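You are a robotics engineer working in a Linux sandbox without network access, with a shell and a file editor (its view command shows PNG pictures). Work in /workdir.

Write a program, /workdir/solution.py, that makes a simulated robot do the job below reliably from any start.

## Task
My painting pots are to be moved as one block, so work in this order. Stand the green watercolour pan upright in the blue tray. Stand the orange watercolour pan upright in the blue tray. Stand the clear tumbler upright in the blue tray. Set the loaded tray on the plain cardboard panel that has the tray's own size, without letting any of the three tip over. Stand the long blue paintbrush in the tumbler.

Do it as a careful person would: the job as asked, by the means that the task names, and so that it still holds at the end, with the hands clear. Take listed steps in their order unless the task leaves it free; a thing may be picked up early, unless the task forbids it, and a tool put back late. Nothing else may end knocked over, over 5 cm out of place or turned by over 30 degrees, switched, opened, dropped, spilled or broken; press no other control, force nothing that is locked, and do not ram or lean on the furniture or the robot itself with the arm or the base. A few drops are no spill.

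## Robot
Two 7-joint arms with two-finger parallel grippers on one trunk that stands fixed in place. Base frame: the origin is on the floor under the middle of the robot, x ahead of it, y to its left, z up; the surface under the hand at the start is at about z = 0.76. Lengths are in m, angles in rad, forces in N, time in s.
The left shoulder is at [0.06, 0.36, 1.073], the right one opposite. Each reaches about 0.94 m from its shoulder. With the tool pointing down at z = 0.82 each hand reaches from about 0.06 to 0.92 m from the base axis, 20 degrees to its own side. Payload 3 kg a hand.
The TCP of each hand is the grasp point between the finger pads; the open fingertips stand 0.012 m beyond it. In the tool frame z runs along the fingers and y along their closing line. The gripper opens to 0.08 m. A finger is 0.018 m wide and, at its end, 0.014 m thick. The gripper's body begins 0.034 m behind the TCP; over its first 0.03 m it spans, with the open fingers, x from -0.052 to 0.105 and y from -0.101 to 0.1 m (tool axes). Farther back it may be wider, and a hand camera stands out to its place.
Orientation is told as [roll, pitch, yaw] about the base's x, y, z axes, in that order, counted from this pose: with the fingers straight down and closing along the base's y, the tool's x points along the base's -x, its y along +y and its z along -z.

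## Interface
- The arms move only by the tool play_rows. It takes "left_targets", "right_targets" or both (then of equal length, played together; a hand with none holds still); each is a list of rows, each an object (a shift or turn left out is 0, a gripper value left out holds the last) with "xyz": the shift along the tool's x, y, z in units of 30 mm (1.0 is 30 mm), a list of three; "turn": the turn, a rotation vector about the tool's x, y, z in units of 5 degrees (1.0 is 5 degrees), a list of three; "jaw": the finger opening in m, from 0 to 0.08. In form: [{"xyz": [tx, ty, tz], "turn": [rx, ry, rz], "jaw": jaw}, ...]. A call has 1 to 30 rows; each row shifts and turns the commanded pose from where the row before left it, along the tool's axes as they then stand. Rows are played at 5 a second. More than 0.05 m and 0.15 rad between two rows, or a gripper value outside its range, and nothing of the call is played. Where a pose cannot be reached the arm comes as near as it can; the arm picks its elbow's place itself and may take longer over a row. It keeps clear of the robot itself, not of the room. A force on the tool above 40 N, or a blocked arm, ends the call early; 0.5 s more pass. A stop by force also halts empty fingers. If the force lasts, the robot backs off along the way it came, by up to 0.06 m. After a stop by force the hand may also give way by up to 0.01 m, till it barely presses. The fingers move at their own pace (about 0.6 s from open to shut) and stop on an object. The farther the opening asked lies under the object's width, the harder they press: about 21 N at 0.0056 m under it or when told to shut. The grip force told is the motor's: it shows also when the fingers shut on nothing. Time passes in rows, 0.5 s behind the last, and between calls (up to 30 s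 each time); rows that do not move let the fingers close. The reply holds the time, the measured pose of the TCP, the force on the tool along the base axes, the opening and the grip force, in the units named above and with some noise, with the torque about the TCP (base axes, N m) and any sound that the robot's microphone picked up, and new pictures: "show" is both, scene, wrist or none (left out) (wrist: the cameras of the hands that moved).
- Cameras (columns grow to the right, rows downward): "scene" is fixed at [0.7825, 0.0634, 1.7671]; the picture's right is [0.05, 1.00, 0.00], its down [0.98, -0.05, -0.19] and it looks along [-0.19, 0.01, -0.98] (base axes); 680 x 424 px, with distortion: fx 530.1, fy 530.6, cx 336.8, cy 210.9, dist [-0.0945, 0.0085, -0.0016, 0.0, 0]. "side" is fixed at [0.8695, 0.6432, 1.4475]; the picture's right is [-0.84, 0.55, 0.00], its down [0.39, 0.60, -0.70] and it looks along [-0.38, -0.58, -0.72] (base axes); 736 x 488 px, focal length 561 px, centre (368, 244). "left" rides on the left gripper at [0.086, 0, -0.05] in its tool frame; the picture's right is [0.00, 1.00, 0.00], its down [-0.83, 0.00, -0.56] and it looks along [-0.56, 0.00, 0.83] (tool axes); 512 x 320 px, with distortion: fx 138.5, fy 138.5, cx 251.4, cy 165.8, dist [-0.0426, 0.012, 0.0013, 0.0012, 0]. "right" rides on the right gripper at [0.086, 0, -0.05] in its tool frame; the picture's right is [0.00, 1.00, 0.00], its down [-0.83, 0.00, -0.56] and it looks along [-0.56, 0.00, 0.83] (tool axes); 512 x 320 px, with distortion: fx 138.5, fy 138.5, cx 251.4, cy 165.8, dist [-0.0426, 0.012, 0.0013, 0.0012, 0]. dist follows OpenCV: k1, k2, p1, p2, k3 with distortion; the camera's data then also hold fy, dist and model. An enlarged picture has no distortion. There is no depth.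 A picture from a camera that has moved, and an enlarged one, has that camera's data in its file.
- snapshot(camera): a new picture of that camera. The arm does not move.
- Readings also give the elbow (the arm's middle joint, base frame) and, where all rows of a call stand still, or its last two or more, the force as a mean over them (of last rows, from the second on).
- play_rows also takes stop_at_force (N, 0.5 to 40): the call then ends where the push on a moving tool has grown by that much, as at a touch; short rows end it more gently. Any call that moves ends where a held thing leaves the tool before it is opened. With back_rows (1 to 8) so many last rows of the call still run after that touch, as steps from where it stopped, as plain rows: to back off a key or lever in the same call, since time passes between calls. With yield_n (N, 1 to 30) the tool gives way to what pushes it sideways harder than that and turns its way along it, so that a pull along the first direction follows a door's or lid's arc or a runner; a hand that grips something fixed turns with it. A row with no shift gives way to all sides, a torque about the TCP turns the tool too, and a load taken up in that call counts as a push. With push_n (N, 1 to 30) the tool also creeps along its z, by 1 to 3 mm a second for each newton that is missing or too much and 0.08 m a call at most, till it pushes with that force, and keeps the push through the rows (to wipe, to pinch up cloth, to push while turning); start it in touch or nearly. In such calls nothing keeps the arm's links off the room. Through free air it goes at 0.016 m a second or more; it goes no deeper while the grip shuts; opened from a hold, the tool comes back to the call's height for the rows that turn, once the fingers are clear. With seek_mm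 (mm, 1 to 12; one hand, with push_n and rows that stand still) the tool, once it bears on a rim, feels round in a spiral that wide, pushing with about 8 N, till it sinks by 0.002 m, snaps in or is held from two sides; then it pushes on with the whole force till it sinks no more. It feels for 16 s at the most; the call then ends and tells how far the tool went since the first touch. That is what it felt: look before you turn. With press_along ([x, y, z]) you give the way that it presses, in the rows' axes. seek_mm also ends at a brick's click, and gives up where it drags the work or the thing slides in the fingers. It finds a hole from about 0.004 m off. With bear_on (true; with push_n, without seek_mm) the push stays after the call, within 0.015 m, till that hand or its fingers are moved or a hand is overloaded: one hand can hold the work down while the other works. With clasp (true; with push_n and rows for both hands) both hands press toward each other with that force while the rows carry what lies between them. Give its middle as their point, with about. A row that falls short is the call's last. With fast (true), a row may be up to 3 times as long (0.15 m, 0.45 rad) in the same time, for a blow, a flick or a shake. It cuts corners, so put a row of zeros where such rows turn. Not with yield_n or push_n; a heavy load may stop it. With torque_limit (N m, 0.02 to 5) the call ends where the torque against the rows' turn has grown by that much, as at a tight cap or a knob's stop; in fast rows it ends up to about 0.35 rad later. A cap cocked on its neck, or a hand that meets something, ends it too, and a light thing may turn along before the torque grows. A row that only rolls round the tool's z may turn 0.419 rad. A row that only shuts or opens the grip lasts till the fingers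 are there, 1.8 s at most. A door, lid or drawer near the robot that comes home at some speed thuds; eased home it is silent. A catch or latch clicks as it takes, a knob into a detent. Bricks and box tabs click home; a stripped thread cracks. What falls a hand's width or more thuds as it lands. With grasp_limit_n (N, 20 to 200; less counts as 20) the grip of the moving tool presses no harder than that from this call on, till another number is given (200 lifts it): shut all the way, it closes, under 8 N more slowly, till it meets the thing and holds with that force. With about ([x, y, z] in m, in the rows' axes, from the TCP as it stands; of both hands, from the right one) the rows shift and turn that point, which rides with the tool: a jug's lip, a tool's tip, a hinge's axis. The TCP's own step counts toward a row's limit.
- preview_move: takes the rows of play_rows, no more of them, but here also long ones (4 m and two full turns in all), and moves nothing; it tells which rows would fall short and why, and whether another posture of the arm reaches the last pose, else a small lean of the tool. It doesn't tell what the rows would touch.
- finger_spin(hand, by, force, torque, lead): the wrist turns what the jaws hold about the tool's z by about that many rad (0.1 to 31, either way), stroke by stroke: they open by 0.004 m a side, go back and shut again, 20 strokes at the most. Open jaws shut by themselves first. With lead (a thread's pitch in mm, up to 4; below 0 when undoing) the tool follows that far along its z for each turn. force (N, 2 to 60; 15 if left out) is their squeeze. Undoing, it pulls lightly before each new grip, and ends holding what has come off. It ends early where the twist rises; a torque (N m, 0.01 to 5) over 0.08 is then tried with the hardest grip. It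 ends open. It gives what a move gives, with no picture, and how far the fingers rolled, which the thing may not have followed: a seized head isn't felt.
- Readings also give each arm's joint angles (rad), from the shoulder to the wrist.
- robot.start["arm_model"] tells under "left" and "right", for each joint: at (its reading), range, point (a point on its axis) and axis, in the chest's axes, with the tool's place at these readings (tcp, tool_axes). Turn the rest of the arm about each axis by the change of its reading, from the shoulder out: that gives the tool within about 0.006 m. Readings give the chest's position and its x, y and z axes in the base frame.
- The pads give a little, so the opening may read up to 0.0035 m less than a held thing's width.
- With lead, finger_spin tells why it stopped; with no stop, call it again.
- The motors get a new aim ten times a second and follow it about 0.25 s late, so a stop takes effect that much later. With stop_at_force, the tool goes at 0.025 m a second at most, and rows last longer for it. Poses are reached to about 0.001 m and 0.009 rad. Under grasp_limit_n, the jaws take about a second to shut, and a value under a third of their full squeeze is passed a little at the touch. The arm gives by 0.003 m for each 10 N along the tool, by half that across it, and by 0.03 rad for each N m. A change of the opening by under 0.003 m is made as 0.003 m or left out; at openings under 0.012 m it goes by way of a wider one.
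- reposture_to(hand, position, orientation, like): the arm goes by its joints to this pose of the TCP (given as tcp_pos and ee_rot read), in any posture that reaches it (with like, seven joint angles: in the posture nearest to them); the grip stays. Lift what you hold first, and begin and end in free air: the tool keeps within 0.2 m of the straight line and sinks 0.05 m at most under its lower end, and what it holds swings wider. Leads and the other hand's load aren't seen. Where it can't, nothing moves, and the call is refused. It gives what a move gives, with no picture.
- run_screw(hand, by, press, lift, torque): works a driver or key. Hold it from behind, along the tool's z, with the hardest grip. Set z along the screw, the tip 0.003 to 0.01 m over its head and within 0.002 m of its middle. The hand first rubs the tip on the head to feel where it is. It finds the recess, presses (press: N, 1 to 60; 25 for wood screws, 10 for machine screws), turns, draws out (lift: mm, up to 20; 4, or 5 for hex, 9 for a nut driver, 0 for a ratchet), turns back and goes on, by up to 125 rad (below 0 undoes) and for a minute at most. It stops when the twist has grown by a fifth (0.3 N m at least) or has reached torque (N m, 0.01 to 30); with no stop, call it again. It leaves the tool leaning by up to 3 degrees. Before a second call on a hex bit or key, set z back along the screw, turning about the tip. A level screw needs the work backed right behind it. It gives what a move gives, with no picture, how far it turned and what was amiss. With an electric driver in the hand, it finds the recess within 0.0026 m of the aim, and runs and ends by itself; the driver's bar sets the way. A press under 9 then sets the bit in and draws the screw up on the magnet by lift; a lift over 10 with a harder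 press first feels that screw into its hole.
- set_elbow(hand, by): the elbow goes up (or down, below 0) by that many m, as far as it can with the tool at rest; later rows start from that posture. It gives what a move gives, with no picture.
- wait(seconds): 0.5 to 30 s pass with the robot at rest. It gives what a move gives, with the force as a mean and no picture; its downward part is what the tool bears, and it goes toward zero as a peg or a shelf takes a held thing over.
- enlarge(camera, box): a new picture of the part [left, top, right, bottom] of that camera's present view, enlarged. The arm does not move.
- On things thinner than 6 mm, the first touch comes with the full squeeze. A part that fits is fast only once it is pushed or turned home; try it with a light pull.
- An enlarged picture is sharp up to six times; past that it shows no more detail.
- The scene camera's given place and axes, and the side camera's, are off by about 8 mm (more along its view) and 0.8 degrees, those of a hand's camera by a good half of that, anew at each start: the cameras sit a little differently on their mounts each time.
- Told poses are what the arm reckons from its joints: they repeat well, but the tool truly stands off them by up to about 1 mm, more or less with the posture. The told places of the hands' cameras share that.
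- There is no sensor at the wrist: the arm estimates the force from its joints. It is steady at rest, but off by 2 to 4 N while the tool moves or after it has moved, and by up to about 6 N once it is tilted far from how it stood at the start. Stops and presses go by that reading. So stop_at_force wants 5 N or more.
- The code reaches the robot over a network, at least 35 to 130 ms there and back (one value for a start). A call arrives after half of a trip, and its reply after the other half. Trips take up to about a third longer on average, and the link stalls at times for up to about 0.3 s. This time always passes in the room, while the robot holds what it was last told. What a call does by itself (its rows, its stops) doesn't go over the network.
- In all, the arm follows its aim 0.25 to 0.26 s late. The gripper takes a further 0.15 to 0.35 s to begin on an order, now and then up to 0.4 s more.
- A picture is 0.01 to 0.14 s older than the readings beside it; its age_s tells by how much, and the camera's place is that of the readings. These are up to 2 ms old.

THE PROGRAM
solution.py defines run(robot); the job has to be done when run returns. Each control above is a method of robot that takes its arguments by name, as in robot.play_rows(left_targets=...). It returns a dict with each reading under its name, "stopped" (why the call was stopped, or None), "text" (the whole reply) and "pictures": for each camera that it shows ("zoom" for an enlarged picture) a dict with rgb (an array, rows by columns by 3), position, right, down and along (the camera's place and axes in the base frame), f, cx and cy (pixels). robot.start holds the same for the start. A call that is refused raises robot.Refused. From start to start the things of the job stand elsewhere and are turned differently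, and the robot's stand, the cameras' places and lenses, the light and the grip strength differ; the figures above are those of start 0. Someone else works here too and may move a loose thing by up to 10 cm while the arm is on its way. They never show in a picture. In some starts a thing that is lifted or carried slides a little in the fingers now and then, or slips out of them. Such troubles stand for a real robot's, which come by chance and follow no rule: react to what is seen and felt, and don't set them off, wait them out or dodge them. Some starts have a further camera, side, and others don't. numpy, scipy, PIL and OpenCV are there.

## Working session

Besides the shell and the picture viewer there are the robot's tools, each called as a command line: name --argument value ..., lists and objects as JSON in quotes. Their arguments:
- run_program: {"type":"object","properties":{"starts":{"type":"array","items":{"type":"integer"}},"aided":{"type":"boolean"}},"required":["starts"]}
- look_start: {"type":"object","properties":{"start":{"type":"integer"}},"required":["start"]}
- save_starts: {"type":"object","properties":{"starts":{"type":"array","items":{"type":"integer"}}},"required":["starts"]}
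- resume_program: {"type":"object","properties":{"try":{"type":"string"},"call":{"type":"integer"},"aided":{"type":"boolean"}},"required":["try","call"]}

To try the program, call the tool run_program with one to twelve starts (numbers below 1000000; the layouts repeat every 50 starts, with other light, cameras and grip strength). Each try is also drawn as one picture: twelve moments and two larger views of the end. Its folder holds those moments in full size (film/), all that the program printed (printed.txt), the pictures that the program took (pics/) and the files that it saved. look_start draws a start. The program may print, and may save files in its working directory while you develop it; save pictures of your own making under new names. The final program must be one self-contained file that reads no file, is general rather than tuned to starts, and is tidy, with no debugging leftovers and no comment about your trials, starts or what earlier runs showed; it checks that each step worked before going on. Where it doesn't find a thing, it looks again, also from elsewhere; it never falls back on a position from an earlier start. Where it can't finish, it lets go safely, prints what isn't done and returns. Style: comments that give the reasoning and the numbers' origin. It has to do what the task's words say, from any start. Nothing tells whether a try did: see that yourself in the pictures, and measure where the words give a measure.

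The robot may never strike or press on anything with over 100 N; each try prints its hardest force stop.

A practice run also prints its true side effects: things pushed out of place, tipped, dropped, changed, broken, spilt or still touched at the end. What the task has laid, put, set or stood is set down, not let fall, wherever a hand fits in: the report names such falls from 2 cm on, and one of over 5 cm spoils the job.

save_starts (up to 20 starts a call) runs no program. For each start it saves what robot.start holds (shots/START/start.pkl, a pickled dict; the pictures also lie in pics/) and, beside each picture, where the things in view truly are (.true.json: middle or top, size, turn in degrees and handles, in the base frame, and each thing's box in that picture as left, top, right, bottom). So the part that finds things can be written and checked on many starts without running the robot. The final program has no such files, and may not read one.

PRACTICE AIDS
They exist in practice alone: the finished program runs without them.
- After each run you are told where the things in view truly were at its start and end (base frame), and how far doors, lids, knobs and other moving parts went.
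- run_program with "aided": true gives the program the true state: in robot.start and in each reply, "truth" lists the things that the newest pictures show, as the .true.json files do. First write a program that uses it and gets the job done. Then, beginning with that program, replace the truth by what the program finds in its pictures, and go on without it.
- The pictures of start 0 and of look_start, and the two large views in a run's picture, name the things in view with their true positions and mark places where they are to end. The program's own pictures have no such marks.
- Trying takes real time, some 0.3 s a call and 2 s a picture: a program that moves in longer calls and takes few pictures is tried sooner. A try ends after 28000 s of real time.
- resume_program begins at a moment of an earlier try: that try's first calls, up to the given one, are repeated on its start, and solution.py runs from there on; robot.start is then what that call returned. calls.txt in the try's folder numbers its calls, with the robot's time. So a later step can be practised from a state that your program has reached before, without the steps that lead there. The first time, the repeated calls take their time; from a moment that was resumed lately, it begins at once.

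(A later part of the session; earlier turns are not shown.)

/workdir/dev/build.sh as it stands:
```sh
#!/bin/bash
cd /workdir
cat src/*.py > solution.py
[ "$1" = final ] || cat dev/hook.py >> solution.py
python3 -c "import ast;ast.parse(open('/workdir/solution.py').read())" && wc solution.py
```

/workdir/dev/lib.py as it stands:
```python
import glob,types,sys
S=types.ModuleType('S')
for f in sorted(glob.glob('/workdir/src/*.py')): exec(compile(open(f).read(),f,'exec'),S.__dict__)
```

```bash
cd /workdir; sed -n 1,300p src/50_job.py
```

```text
# ----------------------------------------------------------------------------------------------
# The job
# ----------------------------------------------------------------------------------------------

PARKED = {hand: Grip([0.38, 0.5 * SIDE[hand], 1.05], 0.0) for hand in HANDS}
FINE = (0.006, 0.003, 0.002, 0.002)    # how far a fit looks for edges when the pose is nearly known
NEAR, FAR = 0.015, 0.12                # how far off a thing is looked for: by my error, or if moved
MOVED = 0.005                          # a thing that is off by more than this calls for a new plan
MOST_TRIES = 8                         # at any one step
ON_PANEL = 0.008                       # the tray's corners may be that far off the panel's


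def survey_grips(hand):
    """Three views of that hand's half of the table, turned so as to tell the mounting errors apart."""
    return [Grip([x, y * SIDE[hand], z], yaw * SIDE[hand])
            for x, y, z, yaw in ((0.6, 0.28, 0.97, 1.0), (0.66, 0.22, 0.93, -0.4), (0.6, 0.16, 0.97, -1.8))]


def around(pose, reach):
    return [(middle - reach, middle + reach) for middle in pose.pos[:2]]


def displacement(name, before, after):
    """How far the outline of a thing has moved."""
    period = SHAPES[name].period
    turn = wrap(after.yaw - before.yaw, period) if period else 0.0
    return np.linalg.norm(after.pos - before.pos) + abs(turn) * 0.08


class Watcher:
    """Keeps track of where the things are, and takes the empty hands about to look."""

    def __init__(self, robot):
        self.things = {}         # the pose of each thing whose place is known
        self.last_seen = {}      # and the last pose of each that has to be looked for
        self.arms = Arms(robot)
        self.eyes = Eyes(self.arms, self.things)
        self.floor = grid(*WORK_AREA, TABLE_Z, 0.005)
        self.bare = None         # which cells of that grid were seen as bare table
        self.clutter = np.empty((0, 3))

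    def travel(self, hand, goal, jaw=None):
        """Brings an empty hand to a grip over the table, with the other hand out of the way."""
        self.park(*(other for other in HANDS if other != hand))
        self.fly(hand, goal, jaw)

    def park(self, *hands):
        for hand in hands:
            if self.arms.miss(hand, PARKED[hand]) > 0.03:
                self.fly(hand, PARKED[hand])

    def fly(self, hand, goal, jaw=None):
        height = max(TRAVEL_Z, cloud(self.things)[:, 2].max(initial=0) + 0.045)
        self.arms.go(hand, [self.arms.grip(hand).raised_to(height), goal.raised_to(height), goal], jaw=jaw)

    def survey(self):
        views = list(self.eyes.first.values())
        for hand in HANDS:
            for grip in survey_grips(hand):
                self.travel(hand, grip)
                views.append(self.eyes.snapshot(hand))
        agreeing = calibrate(views, self.eyes.mounts)
        print("agreeing", agreeing)
        for name in THINGS:
            best = NO_FIT
            for view in views[::-1]:
                if best.share < 0.9:
                    best = max(best, detect(view, SHAPES[name], TABLE_Z), key=share_of)
            if best.pose:
                self.things[name] = best.pose
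        self.map_table(views)

    def map_table(self, views):
        """Table is bare where any view shows it so: the arms hide some of it from each."""
        def seen_through(points):
            clear = np.zeros(points.shape[:2], bool)
            for view in views:
                table, shown = view.sample(colour_map(view, "table"), points)
                clear |= shown & (table > 0.5) & (unit(view.pos - points)[..., 2] > 0.4)
            for name, pose in self.things.items():
                half = np.abs(SURFACES["tray" if name == "panel" else name][:, :2]).max(0)
                clear |= box_distance(pose.inverse()(points)[..., :2], half) < 0.006
            return cv2.morphologyEx(clear.astype(np.uint8), cv2.MORPH_OPEN, np.ones((3, 3), np.uint8))

        self.bare = seen_through(self.floor)
        top = cv2.fillConvexPoly(np.zeros_like(self.bare), cv2.convexHull(cv2.findNonZero(self.bare)), 1)
        # What no view sees through at 0.02 m up counts as 0.03 m high, like the sanding block.
        tall = cv2.erode(top, np.ones((9, 9), np.uint8)) > (self.bare | seen_through(self.floor + 0.02 * UP))
        self.clutter = self.floor[tall] + 0.03 * UP

    def grounded(self, name, pose):
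        """The thing upright at this place, on whatever lies there."""
        tray, panel = self.things.get("tray"), self.things.get("panel")
        z = TABLE_Z
        if name in POTS and tray and lies_in(tray, pose, radius_of(name)):
            z = tray.pos[2] + TRAY_FLOOR
        elif name != "panel" and panel and box_distance(panel.inverse()(pose.pos)[:2], TRAY_HALF) < 0:
            z += PANEL_HEIGHT
        return Pose.level([*pose.pos[:2], z], pose.yaw)

    def put(self, name, pose):
        self.things.update(after_move(self.things, name, pose))

    def note(self, name, pose):
        """Takes over a newly measured pose. If the tray has moved, what stands in it has gone along."""
        if name in self.things:
            period, yaw = SHAPES[name].period, self.things[name].yaw
            pose = Pose.level(pose.pos, yaw + (wrap(pose.yaw - yaw, period) if period else 0.0))
            if displacement(name, self.things[name], pose) > 0.002:
                self.put(name, pose)
        self.things[name] = pose

    def sight(self, camera, name, pose, reach):
        """The thing's pose, if an enlarged picture shows it within `reach` of the given one."""
        shape = SHAPES[name]
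        view = self.eyes.zoom_on(camera, name, pose, reach)
        if view is None:
            return None
        # Nearly the whole outline in its place is proof enough, even where glare has taken the colour.
        best = fit(view, shape, pose, FINE)
        if best.share < 0.85:
            if best.share < (0.5 if best.firm else 0.7) or not shape.has_colour(view, best.pose):
                best = NO_FIT
            best = max(best, detect(view, shape, pose.pos[2], around(pose, reach)), key=share_of)
        return best.pose and fit(view, shape, self.grounded(name, best.pose), FINE[1:]).pose

    def look(self, camera, name, pose=None, ignoring=0.0):
        """Looks for a thing where it should be, then as far around as someone may have moved it.
        Notes its pose, unless that has changed by less than `ignoring`. Returns whether it was seen."""
        pose = pose or self.things[name]
        found = self.sight(camera, name, pose, NEAR)
        if found is None:
            found = self.sight(camera, name, pose, FAR)
            found = found and self.sight(camera, name, found, NEAR)
        if found and displacement(name, pose, found) >= ignoring:
            self.note(name, found)
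        return found is not None

    def confirm(self, camera, *names):
        """Measures things that have to be in this camera's sight; one that isn't is searched for later."""
        for name in names:
            if not self.look(camera, name):
                self.lose(name)

    def lose(self, name):
        self.last_seen[name] = self.things.pop(name)
        raise Trouble(f"the {name} isn't where it should be")

    def check_neighbours(self, hand, name, spot):
        """Makes sure of whatever could be in the hand's way at that spot, had it been moved by 0.1 m.
        Seen from the side their places are rough, so only a clear change counts."""
        others = [other for other in ("tray", "brush") + POTS
                  if other != name and other not in contents(self.things)
                  and np.linalg.norm(self.things[other].pos[:2] - spot[:2])
                  < (0.26 if other == "tumbler" else 0.14 + SHAPES[other].size)]
        view = self.eyes.snapshot(hand) if others else None
        for other in others:
            if fit(view, SHAPES[other], self.things[other], FINE).share < 0.6:
                self.look(hand, other, ignoring=0.012)

    def inspect(self, name, pose):
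        """Takes a hand's camera over a place and looks for the thing there; against glare and
        whatever hides it, a second time from another side."""
        tried = []
        for offset in (0.04, -0.01):
            views = [Grip([*pose.pos[:2], TRAVEL_Z + 0.04] + about_z(yaw) @ [offset, 0, 0], yaw, tilt)
                     for tilt in (0.0, -0.4) for yaw in np.radians(np.arange(0, 360, 30))
                     if all(abs(wrap(yaw - other)) > 1.5 for other in tried)]
            options = [(effort + 0.2 * abs(grip.yaw - self.arms.grip(hand).yaw) + 5 * abs(grip.tilt), hand, grip)
                       for hand in HANDS for view in views for effort, grip in windings(hand, view)]
            if options:
                _, hand, grip = min(options, key=first)
                self.travel(hand, grip)
                if self.look(hand, name, pose):
                    return True
                tried.append(grip.yaw)
        return False

    def examine(self, name):
        if not self.inspect(name, self.things[name]):
            self.lose(name)

    def overviews(self):
        """Ever more pictures of the table: first the fixed cameras', in enlarged parts, then the hands'."""
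        self.park(*HANDS)
        for camera, y in itertools.product(self.eyes.fixed, (-0.15, 0.15, -0.42, 0.42)):
            view = self.eyes.zoom(camera, grid((0.42, 0.85), (y - 0.2, y + 0.21), TABLE_Z + 0.04, 0.05).reshape(-1, 3))
            if view:
                yield view
        for hand, y, x in itertools.product(HANDS, (0.07, 0.28, 0.49), (0.54, 0.7)):
            self.travel(hand, Grip([x, y * SIDE[hand], 0.95], 0.0))
            yield self.eyes.snapshot(hand)

    def search(self, name):
        """Looks where the thing was last, then all over the table."""
        if name in self.last_seen and self.inspect(name, self.last_seen.pop(name)):
            return
        for view in self.overviews():
            pose = detect(view, SHAPES[name], TABLE_Z).pose
            if pose and self.inspect(name, pose):
                return
        raise Trouble(f"the {name} is nowhere to be seen")


class Hold:
    """A thing in a hand. `pose` is its pose in the tool's frame, `origin` where it was taken."""

    def __init__(self, name, hand, pick, origin):
        self.name, self.hand, self.pick, self.origin = name, hand, pick, origin
        self.pose = pick.pose.inverse() @ origin
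        self.looks = None    # how the hand's camera saw it at first; only changes from that count

    def grip_for(self, goal, yaw):
        return Grip.nearest(goal @ self.pose.inverse(), yaw)


class Handler(Watcher):
    """Takes, carries and sets down one thing at a time."""

    def __init__(self, robot):
        super().__init__(robot)
        self.holding = None
        self.trying, self.failed = [], []    # grips that are being tried, and those that went wrong
        self.doubts = collections.Counter()  # how often a held thing couldn't be made out

    def choose(self, name, ways):
        """The best of the transfers that isn't like one that went wrong."""
        def cost(way):
            return way.cost + 3 * sum(np.linalg.norm(grip.pos - bad.pos) < 0.015 and abs(grip.yaw - bad.yaw) < 0.4
                                      for bad in self.failed for grip in (way.pick, way.place))

        if not ways:
            raise Trouble(f"no hand can move the {name} from where it is")
        return min(ways, key=cost)

    def take(self, name, goals):
        """Picks a way to bring a thing to one of `goals()`, grasps it and lifts it. Returns that way."""
        for _ in range(5):
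            planned = dict(self.things)
            way = self.choose(name, transfers(name, self.things, goals()))
            hand, self.trying = way.hand, [way.pick]
            self.travel(hand, way.pick.raised_to(TRAVEL_Z + 0.02 * (name == "tumbler")), opening_for(name, self.things))
            self.confirm(hand, name)
            self.check_neighbours(hand, name, way.pick.pos)
            if any(displacement(each, planned[each], self.things[each]) > MOVED for each in planned):
                continue
            pick = Grip.nearest(self.things[name] @ planned[name].inverse() @ way.pick.pose, way.pick.yaw)
            if not self.arms.can_follow(hand, [pick, *route(pick, way.place, way.goal)]):
                self.failed += [way.pick, way.place]
                continue
            # The fingertips halt above the thing for a last look, as it may be moved till the end.
            top = self.things[name](SURFACES[name])[:, 2].max()
            self.arms.go(hand, [pick.raised_to(top + 0.03)], STEADY, touch=TOUCH_N, within=0.001)
            seen = self.sight(hand, name, self.things[name], NEAR)
            if seen is None or displacement(name, self.things[name], seen) > MOVED:
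                self.failed += [way.pick] * (seen is None)
                continue
            self.arms.go(hand, [pick], GENTLE, touch=TOUCH_N, within=0.0015)
            self.holding = Hold(name, hand, pick, self.things[name])
            self.arms.set_jaw(hand, 0.0)
            if not self.in_fingers():
                raise Trouble(f"the fingers missed the {name}")
            self.check_hold()
            self.follow([pick.shifted(carry_lift(name) * UP)], GENTLE)
            return way
        raise Trouble(f"the {name} keeps moving or can't be reached")

    def in_fingers(self):
        least, most = jaws(self.holding.name)[2]
        return least < self.arms.gap(self.holding.hand) < most

    def follow_hand(self):
        self.put(self.holding.name, self.arms.tool(self.holding.hand) @ self.holding.pose)

    def slipped(self, how):
        self.trying = []    # that's no fault of the grip
        raise Trouble(f"the {self.holding.name} has {how}")

    def check_hold(self):
        """Makes sure that the thing still is in the fingers. Returns whether it has slid a little,
        which is noted; a thing that has slid far has to be set down and taken anew."""
        self.follow_hand()
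        if not self.in_fingers():
            self.slipped("left the fingers")
        return self.check_brush() if self.holding.name == "brush" else self.check_outline()

    def check_outline(self):
        hold, tool = self.holding, self.arms.tool(self.holding.hand)
        shape = SHAPES[hold.name]
        view = self.eyes.zoom_on(hold.hand, hold.name, self.things[hold.name], 0.015) or self.eyes.snapshot(hold.hand)
        if unit(view.pos - self.things[hold.name](shape.level * UP))[2] < 0.15:
            return False    # an outline seen edge-on tells nothing
        pivoting = [0, 0, 0, *tool.axes[:, 1]]
        if hold.looks is None:
            seen = fit(view, shape, self.things[hold.name], (0.004, 0.002, 0.002), [*np.eye(6)[:3], pivoting], tool.pos)
            hold.looks = seen._replace(pose=tool.inverse() @ seen.pose)
            return False

        def refit(sink, turn, reaches):
            """Between flat pads a thing can only sink and turn about the closing line."""
```

```bash
cd /workdir; sed -n 301,560p src/50_job.py; cat dev/hook.py; cat dev/ctx.sh; cat dev/view.py
```

```text
            guess = (tool @ Pose([0, 0, 0], about_y(turn)) @ hold.looks.pose).shifted(-sink * UP)
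            return fit(view, shape, guess, reaches, [np.eye(6)[2], pivoting], tool.pos)

        best = refit(0, 0, FINE[1:])
        if best.share < 0.85 * hold.looks.share:
            # Half an outline fits many poses, so another one has to explain clearly more.
            other = max((refit(sink, turn, FINE) for sink in (0, 0.006, 0.012) for turn in (-0.15, 0, 0.15)),
                        key=share_of)
            best = other if other.share > best.share + 0.18 else best
        if best.share < 0.4 * hold.looks.share or hold.looks.share < 0.5:
            # If it keeps being out of sight while the fingers feel it, the light is to blame.
            self.doubts[hold.name] += 1
            if self.doubts[hold.name] <= 2 and hold.looks.share >= 0.5:
                self.slipped("slid out of sight")
            return False
        slide = tool.inverse() @ best.pose @ hold.looks.pose.inverse()
        sunk, turned = np.linalg.norm(slide.pos), slide.tilt
        # With nothing sliding, the fit wanders by up to 3 mm and 2 degrees.
        if sunk < 0.004 and turned < 0.06:
            return False
        hold.pose, hold.looks = slide @ hold.pose, hold.looks._replace(pose=slide @ hold.looks.pose)
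        self.follow_hand()
        if sunk > 0.007 or turned > 0.2:
            self.slipped("slid far")
        return True

    def check_brush(self):
        """Sliding down and dipping its tail both move the ferrule's border toward the fingers."""
        hold, shape = self.holding, SHAPES["brush"]
        if hold.pose.axes[0, 0] < 0:
            return False    # with its tail toward the camera it is only being turned on the table
        brush = self.things["brush"]
        view = self.eyes.zoom(hold.hand, brush(shape.on_axis(shape.ferrule + np.array([-0.03, 0.03]))))
        offset, sharpness = shape.border(view, brush)
        if hold.looks is None:
            # It still lies on the table, so this tells where along it the fingers are.
            hold.looks = sharpness > shape.contrast and abs(offset) < 0.01
            if hold.looks:
                hold.pose = hold.pose @ Pose.level([offset, 0, 0], 0)
        elif hold.looks and abs(offset) > 0.003:
            self.slipped("slid")
        return False

    def follow(self, way, pace):
        """Carries the held thing through these grips. Returns whether it has slid a little."""
        try:
            self.arms.go(self.holding.hand, way, pace, within=0.001)
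        finally:
            slid = self.check_hold()
        return slid

    def way_to(self, end):
        hold = self.holding
        start = self.arms.grip(hold.hand)
        if hold.name != "brush":
            start = Grip(start.pos, start.yaw, end.tilt)    # sets it level again if it has slid
        return carrying_way(hold.name, self.things, self.clutter, hold.pose, start, end)

    def carry(self, goal, yaw):
        """Brings the held thing over its goal. The loaded tray goes slowly, and is checked on the way."""
        tray = self.holding.name == "tray"
        for _ in range(16):
            end = self.holding.grip_for(goal, yaw)
            self.trying = [end]
            way = self.way_to(end)
            part = way[:14] if tray and len(way) > 18 else way
            if not self.follow(part, GENTLE if tray else STEADY) and len(part) == len(way):
                return
        self.slipped("kept sliding")

    def set_down(self, goal, yaw):
        """Lowers the held thing till it touches or is there, lets go and backs off."""
        name, hand = self.holding.name, self.holding.hand
        place = self.holding.grip_for(goal, yaw)
        self.arms.go(hand, [place.at_height(self.arms.tool(hand).pos[2])], GENTLE, within=0.001)
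        # A false stop, by the force reading's drift, in the first part is made up by the second.
        self.arms.move(hand, [place.shifted(0.008 * UP)], GENTLE, touch=TOUCH_N)
        if self.in_fingers():
            self.arms.move(hand, [place], CREEPING, touch=TOUCH_N)
        self.follow_hand()
        if not self.in_fingers():
            self.slipped("left the fingers")
        if self.arms.tool(hand).pos[2] > place.pos[2] + 0.007:
            raise Trouble(f"the {name} met something on its way down")
        self.release()

    def release(self):
        name, hand = self.holding.name, self.holding.hand
        self.put(name, self.grounded(name, self.things[name]))
        self.arms.set_jaw(hand, opening_for(name, self.things))
        self.holding, self.trying = None, []
        self.arms.go(hand, [self.arms.grip(hand).raised_to(TRAVEL_Z + 0.03)], STEADY)

    def put_back(self):
        """Sets the held thing down by touch where it was taken; the tray right here if there's room."""
        hold, arms = self.holding, self.arms
        here = self.grounded(hold.name, self.things[hold.name])
        others = np.vstack([cloud(self.things, with_load(hold.name, self.things)), self.clutter])
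        if hold.name == "tray" and box_distance(here.inverse()(others)[:, :2], TRAY_HALF).min() > 0.005:
            end = hold.grip_for(here, arms.grip(hold.hand).yaw)
        else:
            end = hold.grip_for(hold.origin, hold.pick.yaw)
        if displacement(hold.name, here, end.pose @ hold.pose) > 0.01:
            # It may hang lower than it was seen to.
            arms.move(hold.hand, [grip.shifted(0.012 * UP) for grip in self.way_to(end)], GENTLE)
        if self.in_fingers():
            arms.move(hold.hand, [end], GENTLE, touch=TOUCH_N)
        self.follow_hand()

    def recover(self):
        """After a trouble: lets go safely of what is held, which then has to be looked for."""
        self.failed += self.trying
        self.trying = []
        if self.holding:
            name = self.holding.name
            if self.in_fingers():
                self.put_back()
            self.release()
            for each in with_load(name, self.things):
                self.last_seen[each] = self.things.pop(each)


class Job(Handler):
    def load(self):
        """Stands the next pot in the tray, in the place that the best plan for all of them gives it.
        Pots that have come to stand in the way of the others are placed anew."""
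        inside = contents(self.things)
        for count in range(min(len(inside), len(POTS) - 1), -1, -1):
            for staying in itertools.combinations(inside, count):
                slots = loading_plan(self.things, staying)[1]
                if slots:
                    pot = next(pot for pot in POTS if pot not in staying)
                    return self.stand_pot(pot, slots[pot])
        return self.relocate("tray", lambda things: loading_plan(things, inside)[0])

    def stand_pot(self, pot, slot):
        if not contents(self.things):
            self.examine("tray")
        way = self.take(pot, lambda: [slot_pose(self.things["tray"], slot)])
        goal = self.carry_to_target(way, "tray")
        self.set_down(goal, way.place.yaw)
        self.confirm(way.hand, "tray", pot)

    def carry_to_target(self, way, target, offset=np.zeros(3)):
        """Carries the held thing over its goal, or that far off, and measures the thing that it is to
        stand in from there. Returns the goal as it then is."""
        goal = way.goal
        for _ in range(4):
            before = self.things[target]
            self.carry(goal.shifted(offset), way.place.yaw)
            self.confirm(way.hand, target)
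            goal = self.things[target] @ before.inverse() @ goal
            if displacement(target, before, self.things[target]) < MOVED:
                return goal
        raise Trouble(f"the {target} doesn't stay in one place")

    def move_tray(self):
        self.examine("panel")
        if not transfers("tray", self.things, panel_goals(self.things["panel"])):
            return self.load()
        way = self.take("tray", lambda: panel_goals(self.things["panel"]))
        self.carry(way.goal, way.place.yaw)
        self.set_down(way.goal, way.place.yaw)
        self.confirm(way.hand, "tray", *POTS)
        # The tray covers the panel, so this finds it only if it has been moved meanwhile.
        self.look(way.hand, "panel", ignoring=ON_PANEL)

    def stand_brush(self):
        def cost(things):
            return least_cost(transfers("brush", things, brush_goals(things["tumbler"])))

        if cost(self.things) == np.inf:
            return self.relocate("brush", cost)
        way = self.take("brush", lambda: brush_goals(self.things["tumbler"]))
        hand, (short, over, inside) = way.hand, brush_approach(way.goal)
        place = self.holding.grip_for(self.carry_to_target(way, "tumbler", short), way.place.yaw)
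        self.follow([place.shifted(over)], STEADY)
        stopped = self.arms.move(hand, [place.shifted(inside), place], GENTLE, touch=TOUCH_N)
        self.follow_hand()
        if stopped and self.arms.miss(hand, place) > 0.012:
            self.arms.move(hand, [place.shifted(inside), place.shifted(over)], GENTLE)
            self.follow_hand()
            raise Trouble("the brush met something on its way into the tumbler")
        self.arms.set_jaw(hand, 0.04)
        self.holding, self.trying = None, []
        self.arms.go(hand, [place.backed(0.08)], STEADY)
        self.confirm_standing(hand, place.yaw + np.pi)
        self.confirm(hand, "tumbler")

    def confirm_standing(self, camera, direction):
        """Looks for the brush where it is if it leans in the tumbler, about that way."""
        shape, tumbler = SHAPES["brush"], self.things["tumbler"]
        poses = [standing_brush(tumbler, direction + turn, *BRUSH_AT_REST) for turn in np.radians(np.arange(-90, 91, 4))]
        view = self.eyes.zoom(camera, np.vstack([pose(shape.on_axis([-0.05, 0.06])) for pose in poses]))
        best = max((fit(view, shape, pose, FINE[1:], np.eye(6)[[2, 5]], tumbler.pos) for pose in poses), key=share_of)
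        if best.share < 0.45:
            self.put("brush", self.grounded("brush", self.things["brush"]))
            self.lose("brush")
        self.put("brush", best.pose)

    def relocate(self, name, cost_after):
        """Sets a thing on a free spot of the table: of the first few from which the job can go on, the best."""
        totals = ((total, spot) for spot in free_spots(name, self.things, self.floor, self.bare)[:80]
                  if (total := least_cost(transfers(name, self.things, [spot]))) < np.inf
                  and (total := total + cost_after(after_move(self.things, name, spot))) < np.inf)
        _, goal = min(itertools.islice(totals, 8), key=first, default=(np.inf, None))
        if goal is None:
            raise Trouble(f"there's no spot for the {name} from which the job can go on")
        way = self.take(name, lambda: [goal])
        self.carry(way.goal, way.place.yaw)
        self.set_down(way.goal, way.place.yaw)
        self.confirm(way.hand, *with_load(name, self.things))

    def open_steps(self):
        """The steps that aren't done, in their order, each as (what it is, how to do it)."""
        things = self.things
        steps = [(f"finding the {name}", functools.partial(self.search, name))
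                 for name in ("panel", "tray") + POTS + ("brush",) if name not in things]
        steps += [(f"standing the {pot} in the tray", self.load) for pot in POTS if pot not in contents(things)]
        if not {"tray", "panel"} <= things.keys() or displacement(
                "tray", panel_goals(things["panel"])[0], things["tray"]) > ON_PANEL:
            steps.append(("setting the tray on the panel", self.move_tray))
        if "brush" not in things or not is_standing(things["brush"]):
            steps.append(("standing the brush in the tumbler", self.stand_brush))
        return steps

    def attempt(self, action):
        try:
            action()
            return True
        except Trouble as trouble:
            print("Trouble:", trouble)
            return False

    def run(self):
        self.attempt(self.survey)
        tries = collections.Counter()
        while steps := self.open_steps():
            step, action = steps[0]
            tries[step] += 1
            if tries[step] > MOST_TRIES:
                break
            print("Now", step)
            if not self.attempt(action):
                self.attempt(self.recover)
                if step.startswith("finding"):
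                    tries[step] += 3
        self.attempt(lambda: self.park(*HANDS))
        print("Not done: " + ", ".join(step for step, _ in steps) if steps else "Done.")


def run(robot):
    Job(robot).run()


# ---- DEV HOOK ----
import pickle, traceback, time, builtins
_LOG=open('dev.txt','w'); _EV=[]
def print(*a):
    s=' '.join(str(x) for x in a); _LOG.write(s+'\n'); _LOG.flush()
    if any(w in s for w in('Trouble','Traceback','END','Not done','Done','UNSEEN','WRONG')): _EV.append(s[:400 if 'Traceback' not in s else 3000])
TN={'green watercolour pan':'green pan','orange watercolour pan':'orange pan','tumbler':'tumbler','parts tray':'tray','cardboard panel':'panel','art brush':'brush'}
class Spy:
    def __init__(s,robot):
        s._r=robot; s.start=robot.start; s.Refused=robot.Refused; s.log=[]; s.n=0; s.truth={}; s.job=None; s.last=dict(robot.start); s.sights=[]; s.truth_n=-1
        s.take(robot.start)
        for c,p in robot.start['pictures'].items(): s.log.append((0,c,p,dict(s.truth),{k:v for k,v in s.last.items() if k not in('pictures','truth','text')},{}))
    def take(s,rep):
        for t in rep.get('truth') or []:
            if t['name'] in TN and 'centre' in t:
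                n=TN[t['name']]; o=s.truth.get(n); s.truth[n]=t
                h=s.job.holding if s.job else None
                if h and h.name==n:
                    s.truth_n=s.n
                    tool=s.job.arms.tool(h.hand); loc=tool.inverse()(np.array(t['centre']))*1000
                    print(f"      [{s.n}] held {n}: centre in tool {np.round(loc,1)} yaw {t['yaw']} tilt {t['tilt']} z {t['foot_top_z']}")
                elif o and (np.linalg.norm(np.subtract(o['centre'],t['centre']))>0.0025 or abs(o['tilt']-t['tilt'])>2):
                    if not(h and h.name=='tray' and n in POTS and t['tilt']<3):
                        print(f"      [{s.n}] truth {n}: {o['centre']} {o['yaw']} -> {t['centre']} {t['yaw']} tilt {t['tilt']}")
    def __getattr__(s,name):
        f=getattr(s._r,name)
        def g(**kw):
            s.n+=1
            rep=f(**kw)
            s.last.update(rep)
            if s.job: s.job.arms.reading.update({k:v for k,v in rep.items()})
            if name=='preview_move' and 'every row' not in rep['text']: print(f"      [{s.n}] preview:",rep['text'][:200])
            if rep.get('stopped'): print(f"      [{s.n}] t={rep.get('clock')} STOPPED:",rep['stopped'],{k:v for k,v in rep.items() if k.endswith(('tcp_pos','_force','gap')) and k[:4]==list(kw)[0][:4]})
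            for line in rep['text'].split('\n'):
                if any(w in line for w in('sound','thud','click','heard')): print(f"      [{s.n}] SOUND",line[:150])
            if rep.get('pictures'): s.take(rep)
            for c,p in (rep.get('pictures') or {}).items():
                s.log.append((s.n,kw.get('camera',c),p,dict(s.truth),{k:v for k,v in s.last.items() if k not in('pictures','truth','text')},dict(things={k:(v.pos,v.axes) for k,v in s.job.things.items()},holding=s.job.holding and (s.job.holding.name,s.job.holding.hand,s.job.holding.pose.pos,s.job.holding.pose.axes))))
            return rep
        return g
def _err(job,name):
    t=job.arms.robot.truth.get(name); p=job.things.get(name)
    if not t or p is None: return ''
    per=SHAPES[name].period
    return f"err {np.round((p.pos[:2]-t['centre'][:2])*1000,1)}"+(f" {np.degrees(wrap(p.yaw-np.radians(t['yaw']),per)):.1f}deg" if per else '')
def _wrap(name,fmt):
    f=getattr(Job,name)
    def g(self,*a,**k):
        r=f(self,*a,**k)
        print(f"   [{self.arms.robot.n}] t={self.arms.reading['clock']} {name}",fmt(self,r,*a,**k)); return r
    setattr(Job,name,g)
_wrap('look',lambda j,r,c,n,*a,**k:f"{c} {n} {r} {_err(j,n) if r else ''}")
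_wrap('survey',lambda j,r:{n:_err(j,n) for n in j.things})
_wrap('take',lambda j,r,n,*a:f"{n} {r.hand} cost {r.cost:.1f} yaw {r.pick.yaw:.2f},{r.pick.tilt:.2f}->{r.place.yaw:.2f},{r.place.tilt:.2f} gap {j.arms.gap(r.hand)}")
_wrap('follow',lambda j,r,*a,**k:f"slid={r} at {np.round(j.arms.tool(j.holding.hand).pos,3)} gap {j.arms.gap(j.holding.hand)}")
_wrap('release',lambda j,r,*a,**k:'')
_wrap('relocate',lambda j,r,n,*a,**k:n)
_wrap('confirm_standing',lambda j,r,*a,**k:np.round(j.things['brush'].pos,3))
_ch=Job.check_hold
def check_hold(self):
    r=_ch(self)
    spy=self.arms.robot; n=self.holding.name; t=spy.truth.get(n)
    if r: print('Trouble (small slide noted)',n)
    if t and spy.truth_n==spy.n:
        mid={'tumbler':0.0425,'tray':0.015,'brush':0.005}.get(n,0.009)
        d=self.things[n](mid*UP)-t['centre']; dt=abs(np.degrees(self.things[n].tilt)-t['tilt'])
        if np.linalg.norm(d)>0.004 or dt>4.5: print(f"      [{spy.n}] UNSEEN SLIDE {n} {np.round(-d*1000,1)} tilt {dt:.0f}")
    return r
Job.check_hold=check_hold
_sight=Job.sight
def tpose(job,name):
    t=job.arms.robot.truth.get(name)
    if not t or t['tilt']>6: return None
    return Pose.level(np.array(t['centre'])-{'tumbler':0.0425,'tray':0.015,'brush':0.005,'panel':0.0015}.get(name,0.009)*UP,np.radians(t['yaw']))
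def sight(self,camera,name,pose,reach,*a,**k):
    spy=self.arms.robot; n0=spy.n
    r=_sight(self,camera,name,pose,reach,*a,**k)
    if spy.n==n0: return r
    spy.sights.append((spy.n,name,pose.pos,pose.axes,reach))
    t=tpose(self,name)
    if t is None: return r
    if r is None and np.abs(t.pos-pose.pos)[:2].max()<reach and not(name=='panel' and 'tray' in self.things and np.linalg.norm(self.things['tray'].pos-t.pos)<0.01):
        print(f"      [{spy.n}] MISS {name} reach {reach}")
    elif r is not None and displacement(name,t,r)>0.006:
        print(f"      [{spy.n}] WRONG {name} by {displacement(name,t,r):.4f}")
    return r
Job.sight=sight
def run(robot):
    spy=Spy(robot); job=Job(spy); spy.job=job; t=time.process_time()
    try: job.run()
    except Exception: print(traceback.format_exc())
    finally:
        pickle.dump((spy.log,job.eyes.mounts),open('log.pkl','wb')); pickle.dump(spy.sights,open('sights.pkl','wb'))
        print('END calls',spy.n,'pics',len(spy.log),'clock',job.arms.reading['clock'],'cpu',round(time.process_time()-t))
        builtins.print('\n'.join(e if len(e)>400 else e[:110] for e in _EV[-6:]))
#!/bin/bash
# ctx.sh RUN before after [pattern]
grep -B${2:-3} -A${3:-1} -E "${4:-Trouble}" /workdir/runs/$1/dev.txt | sed -e 's/^ *//' -e 's/centre in tool //' -e "s/; the commanded pose.*got//" | cut -c1-${W:-190}
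import sys,pickle,glob; sys.path.insert(0,'/workdir/dev')
from lib import S; from mont import mont; import numpy as np, cv2
from scipy.spatial.transform import Rotation
np.set_printoptions(precision=2,suppress=True,linewidth=160)
def load(run):
    d=glob.glob(f'/workdir/runs/{run}')[0]
    return pickle.load(open(d+'/log.pkl','rb'))
MID={'tumbler':0.0425,'tray':0.015,'brush':0.005,'panel':0.0015}
def truth_pose(t,name):
    return S.Pose.level(np.array(t['centre'])-[0,0,MID.get(name,0.009)],np.radians(t['yaw']))
def tool_of(e,hand):
    r=e[4]; return S.Pose(r[hand+'_tcp_pos'],Rotation.from_euler('xyz',r[hand+'_ee_rot']).as_matrix()@S.TOOL_DOWN)
class Lazy(dict):
    def __init__(s,log,m): super().__init__({e[0] if e[0] else e[1]:e for e in log}); s.m=m
    def __getitem__(s,k):
        e=dict.__getitem__(s,k); v=S.View(e[2],e[1],s.m[e[1]],{})
        v.solids=S.solids({n:S.Pose(*p) for n,p in e[5].get('things',{}).items()})
        if e[1] in S.HANDS: v.solids['hand']=(tool_of(e,e[1]),S.HAND_BODY[:2]+S.finger_boxes(e[4][e[1]+'_finger_gap']))
        return v,e
    def entry(s,k): return dict.__getitem__(s,k)
def views(run): return Lazy(*load(run))
def draw(v,poses,scale=1,col=(0,255,0)):
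    im=np.ascontiguousarray(v.rgb[...,::-1].astype(np.uint8))
    for n,p in poses.items():
        for u in v.project(p(S.SHAPES[n].outline(p.inverse()(v.pos))[0])):
            if abs(u).max()<2000: cv2.circle(im,(int(round(u[0])),int(round(u[1]))),0,col,-1)
    return im
def draw_edges(v,name,pose,label='',reach=0.002):
    im=draw(v,{}); E=S.trace_edges(v,S.SHAPES[name],pose,reach)
    miss=np.abs(np.sum((pose(E.outline)-E.found)*E.across,-1))<np.maximum(0.0011,0.8*E.pixel)
    for u,w,c,s,m in zip(v.project(E.found),v.project(pose(E.outline)),E.clear,E.shown,miss):
        if not c: u=w
        if abs(u).max()<2000: cv2.circle(im,(int(round(u[0])),int(round(u[1]))),1,(0,255,0) if c and m else (0,255,255) if c else (255,0,255) if s else (255,80,0),-1)
    cv2.putText(im,label,(4,14),0,0.5,(255,255,0),1); return im
if __name__=='__main__':
    ims=[]; cache={}
    for a in sys.argv[2:]:
        run,ks=a.split(':'); V=cache.setdefault(run,views(run))
        keys=[]
        for k in ks.split(','):
            keys+=list(range(int(k.split('-')[0]),int(k.split('-')[1])+1)) if '-' in k else [int(k) if k.isdigit() else k]
        for k in keys:
            if k not in V: continue
            v,e=V[k]
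            im=draw(v,{n:S.Pose(*p) for n,p in e[5].get('things',{}).items()})
            cv2.putText(im,f'{run[-7:]}:{k} {v.camera}',(4,14),0,0.5,(255,255,0),1); ims.append(im)
    mont(ims,int(sys.argv[1]),512)
```

```bash
cd /workdir; dev/build.sh dev; mkdir -p bak; cp -r src bak/src_2004; ls runs
```

```text
 1848 11252 93377 solution.py
003_start0
004_start0
005_start22
006_start1
006_start12
006_start26
006_start4
006_start7
006_start9
007_start2
008_start2
009_start2
009_start3
009_start4
009_start5
010_start10
010_start11
010_start12
010_start3
010_start4
010_start5
010_start6
010_start7
010_start8
010_start9
011_start2
011_start3
011_start4
011_start5
012_start12
012_start13
012_start2
012_start27
012_start28
012_start9
013_start0
013_start1
013_start16
013_start18
013_start19
013_start20
013_start21
013_start24
013_start27
013_start28
```

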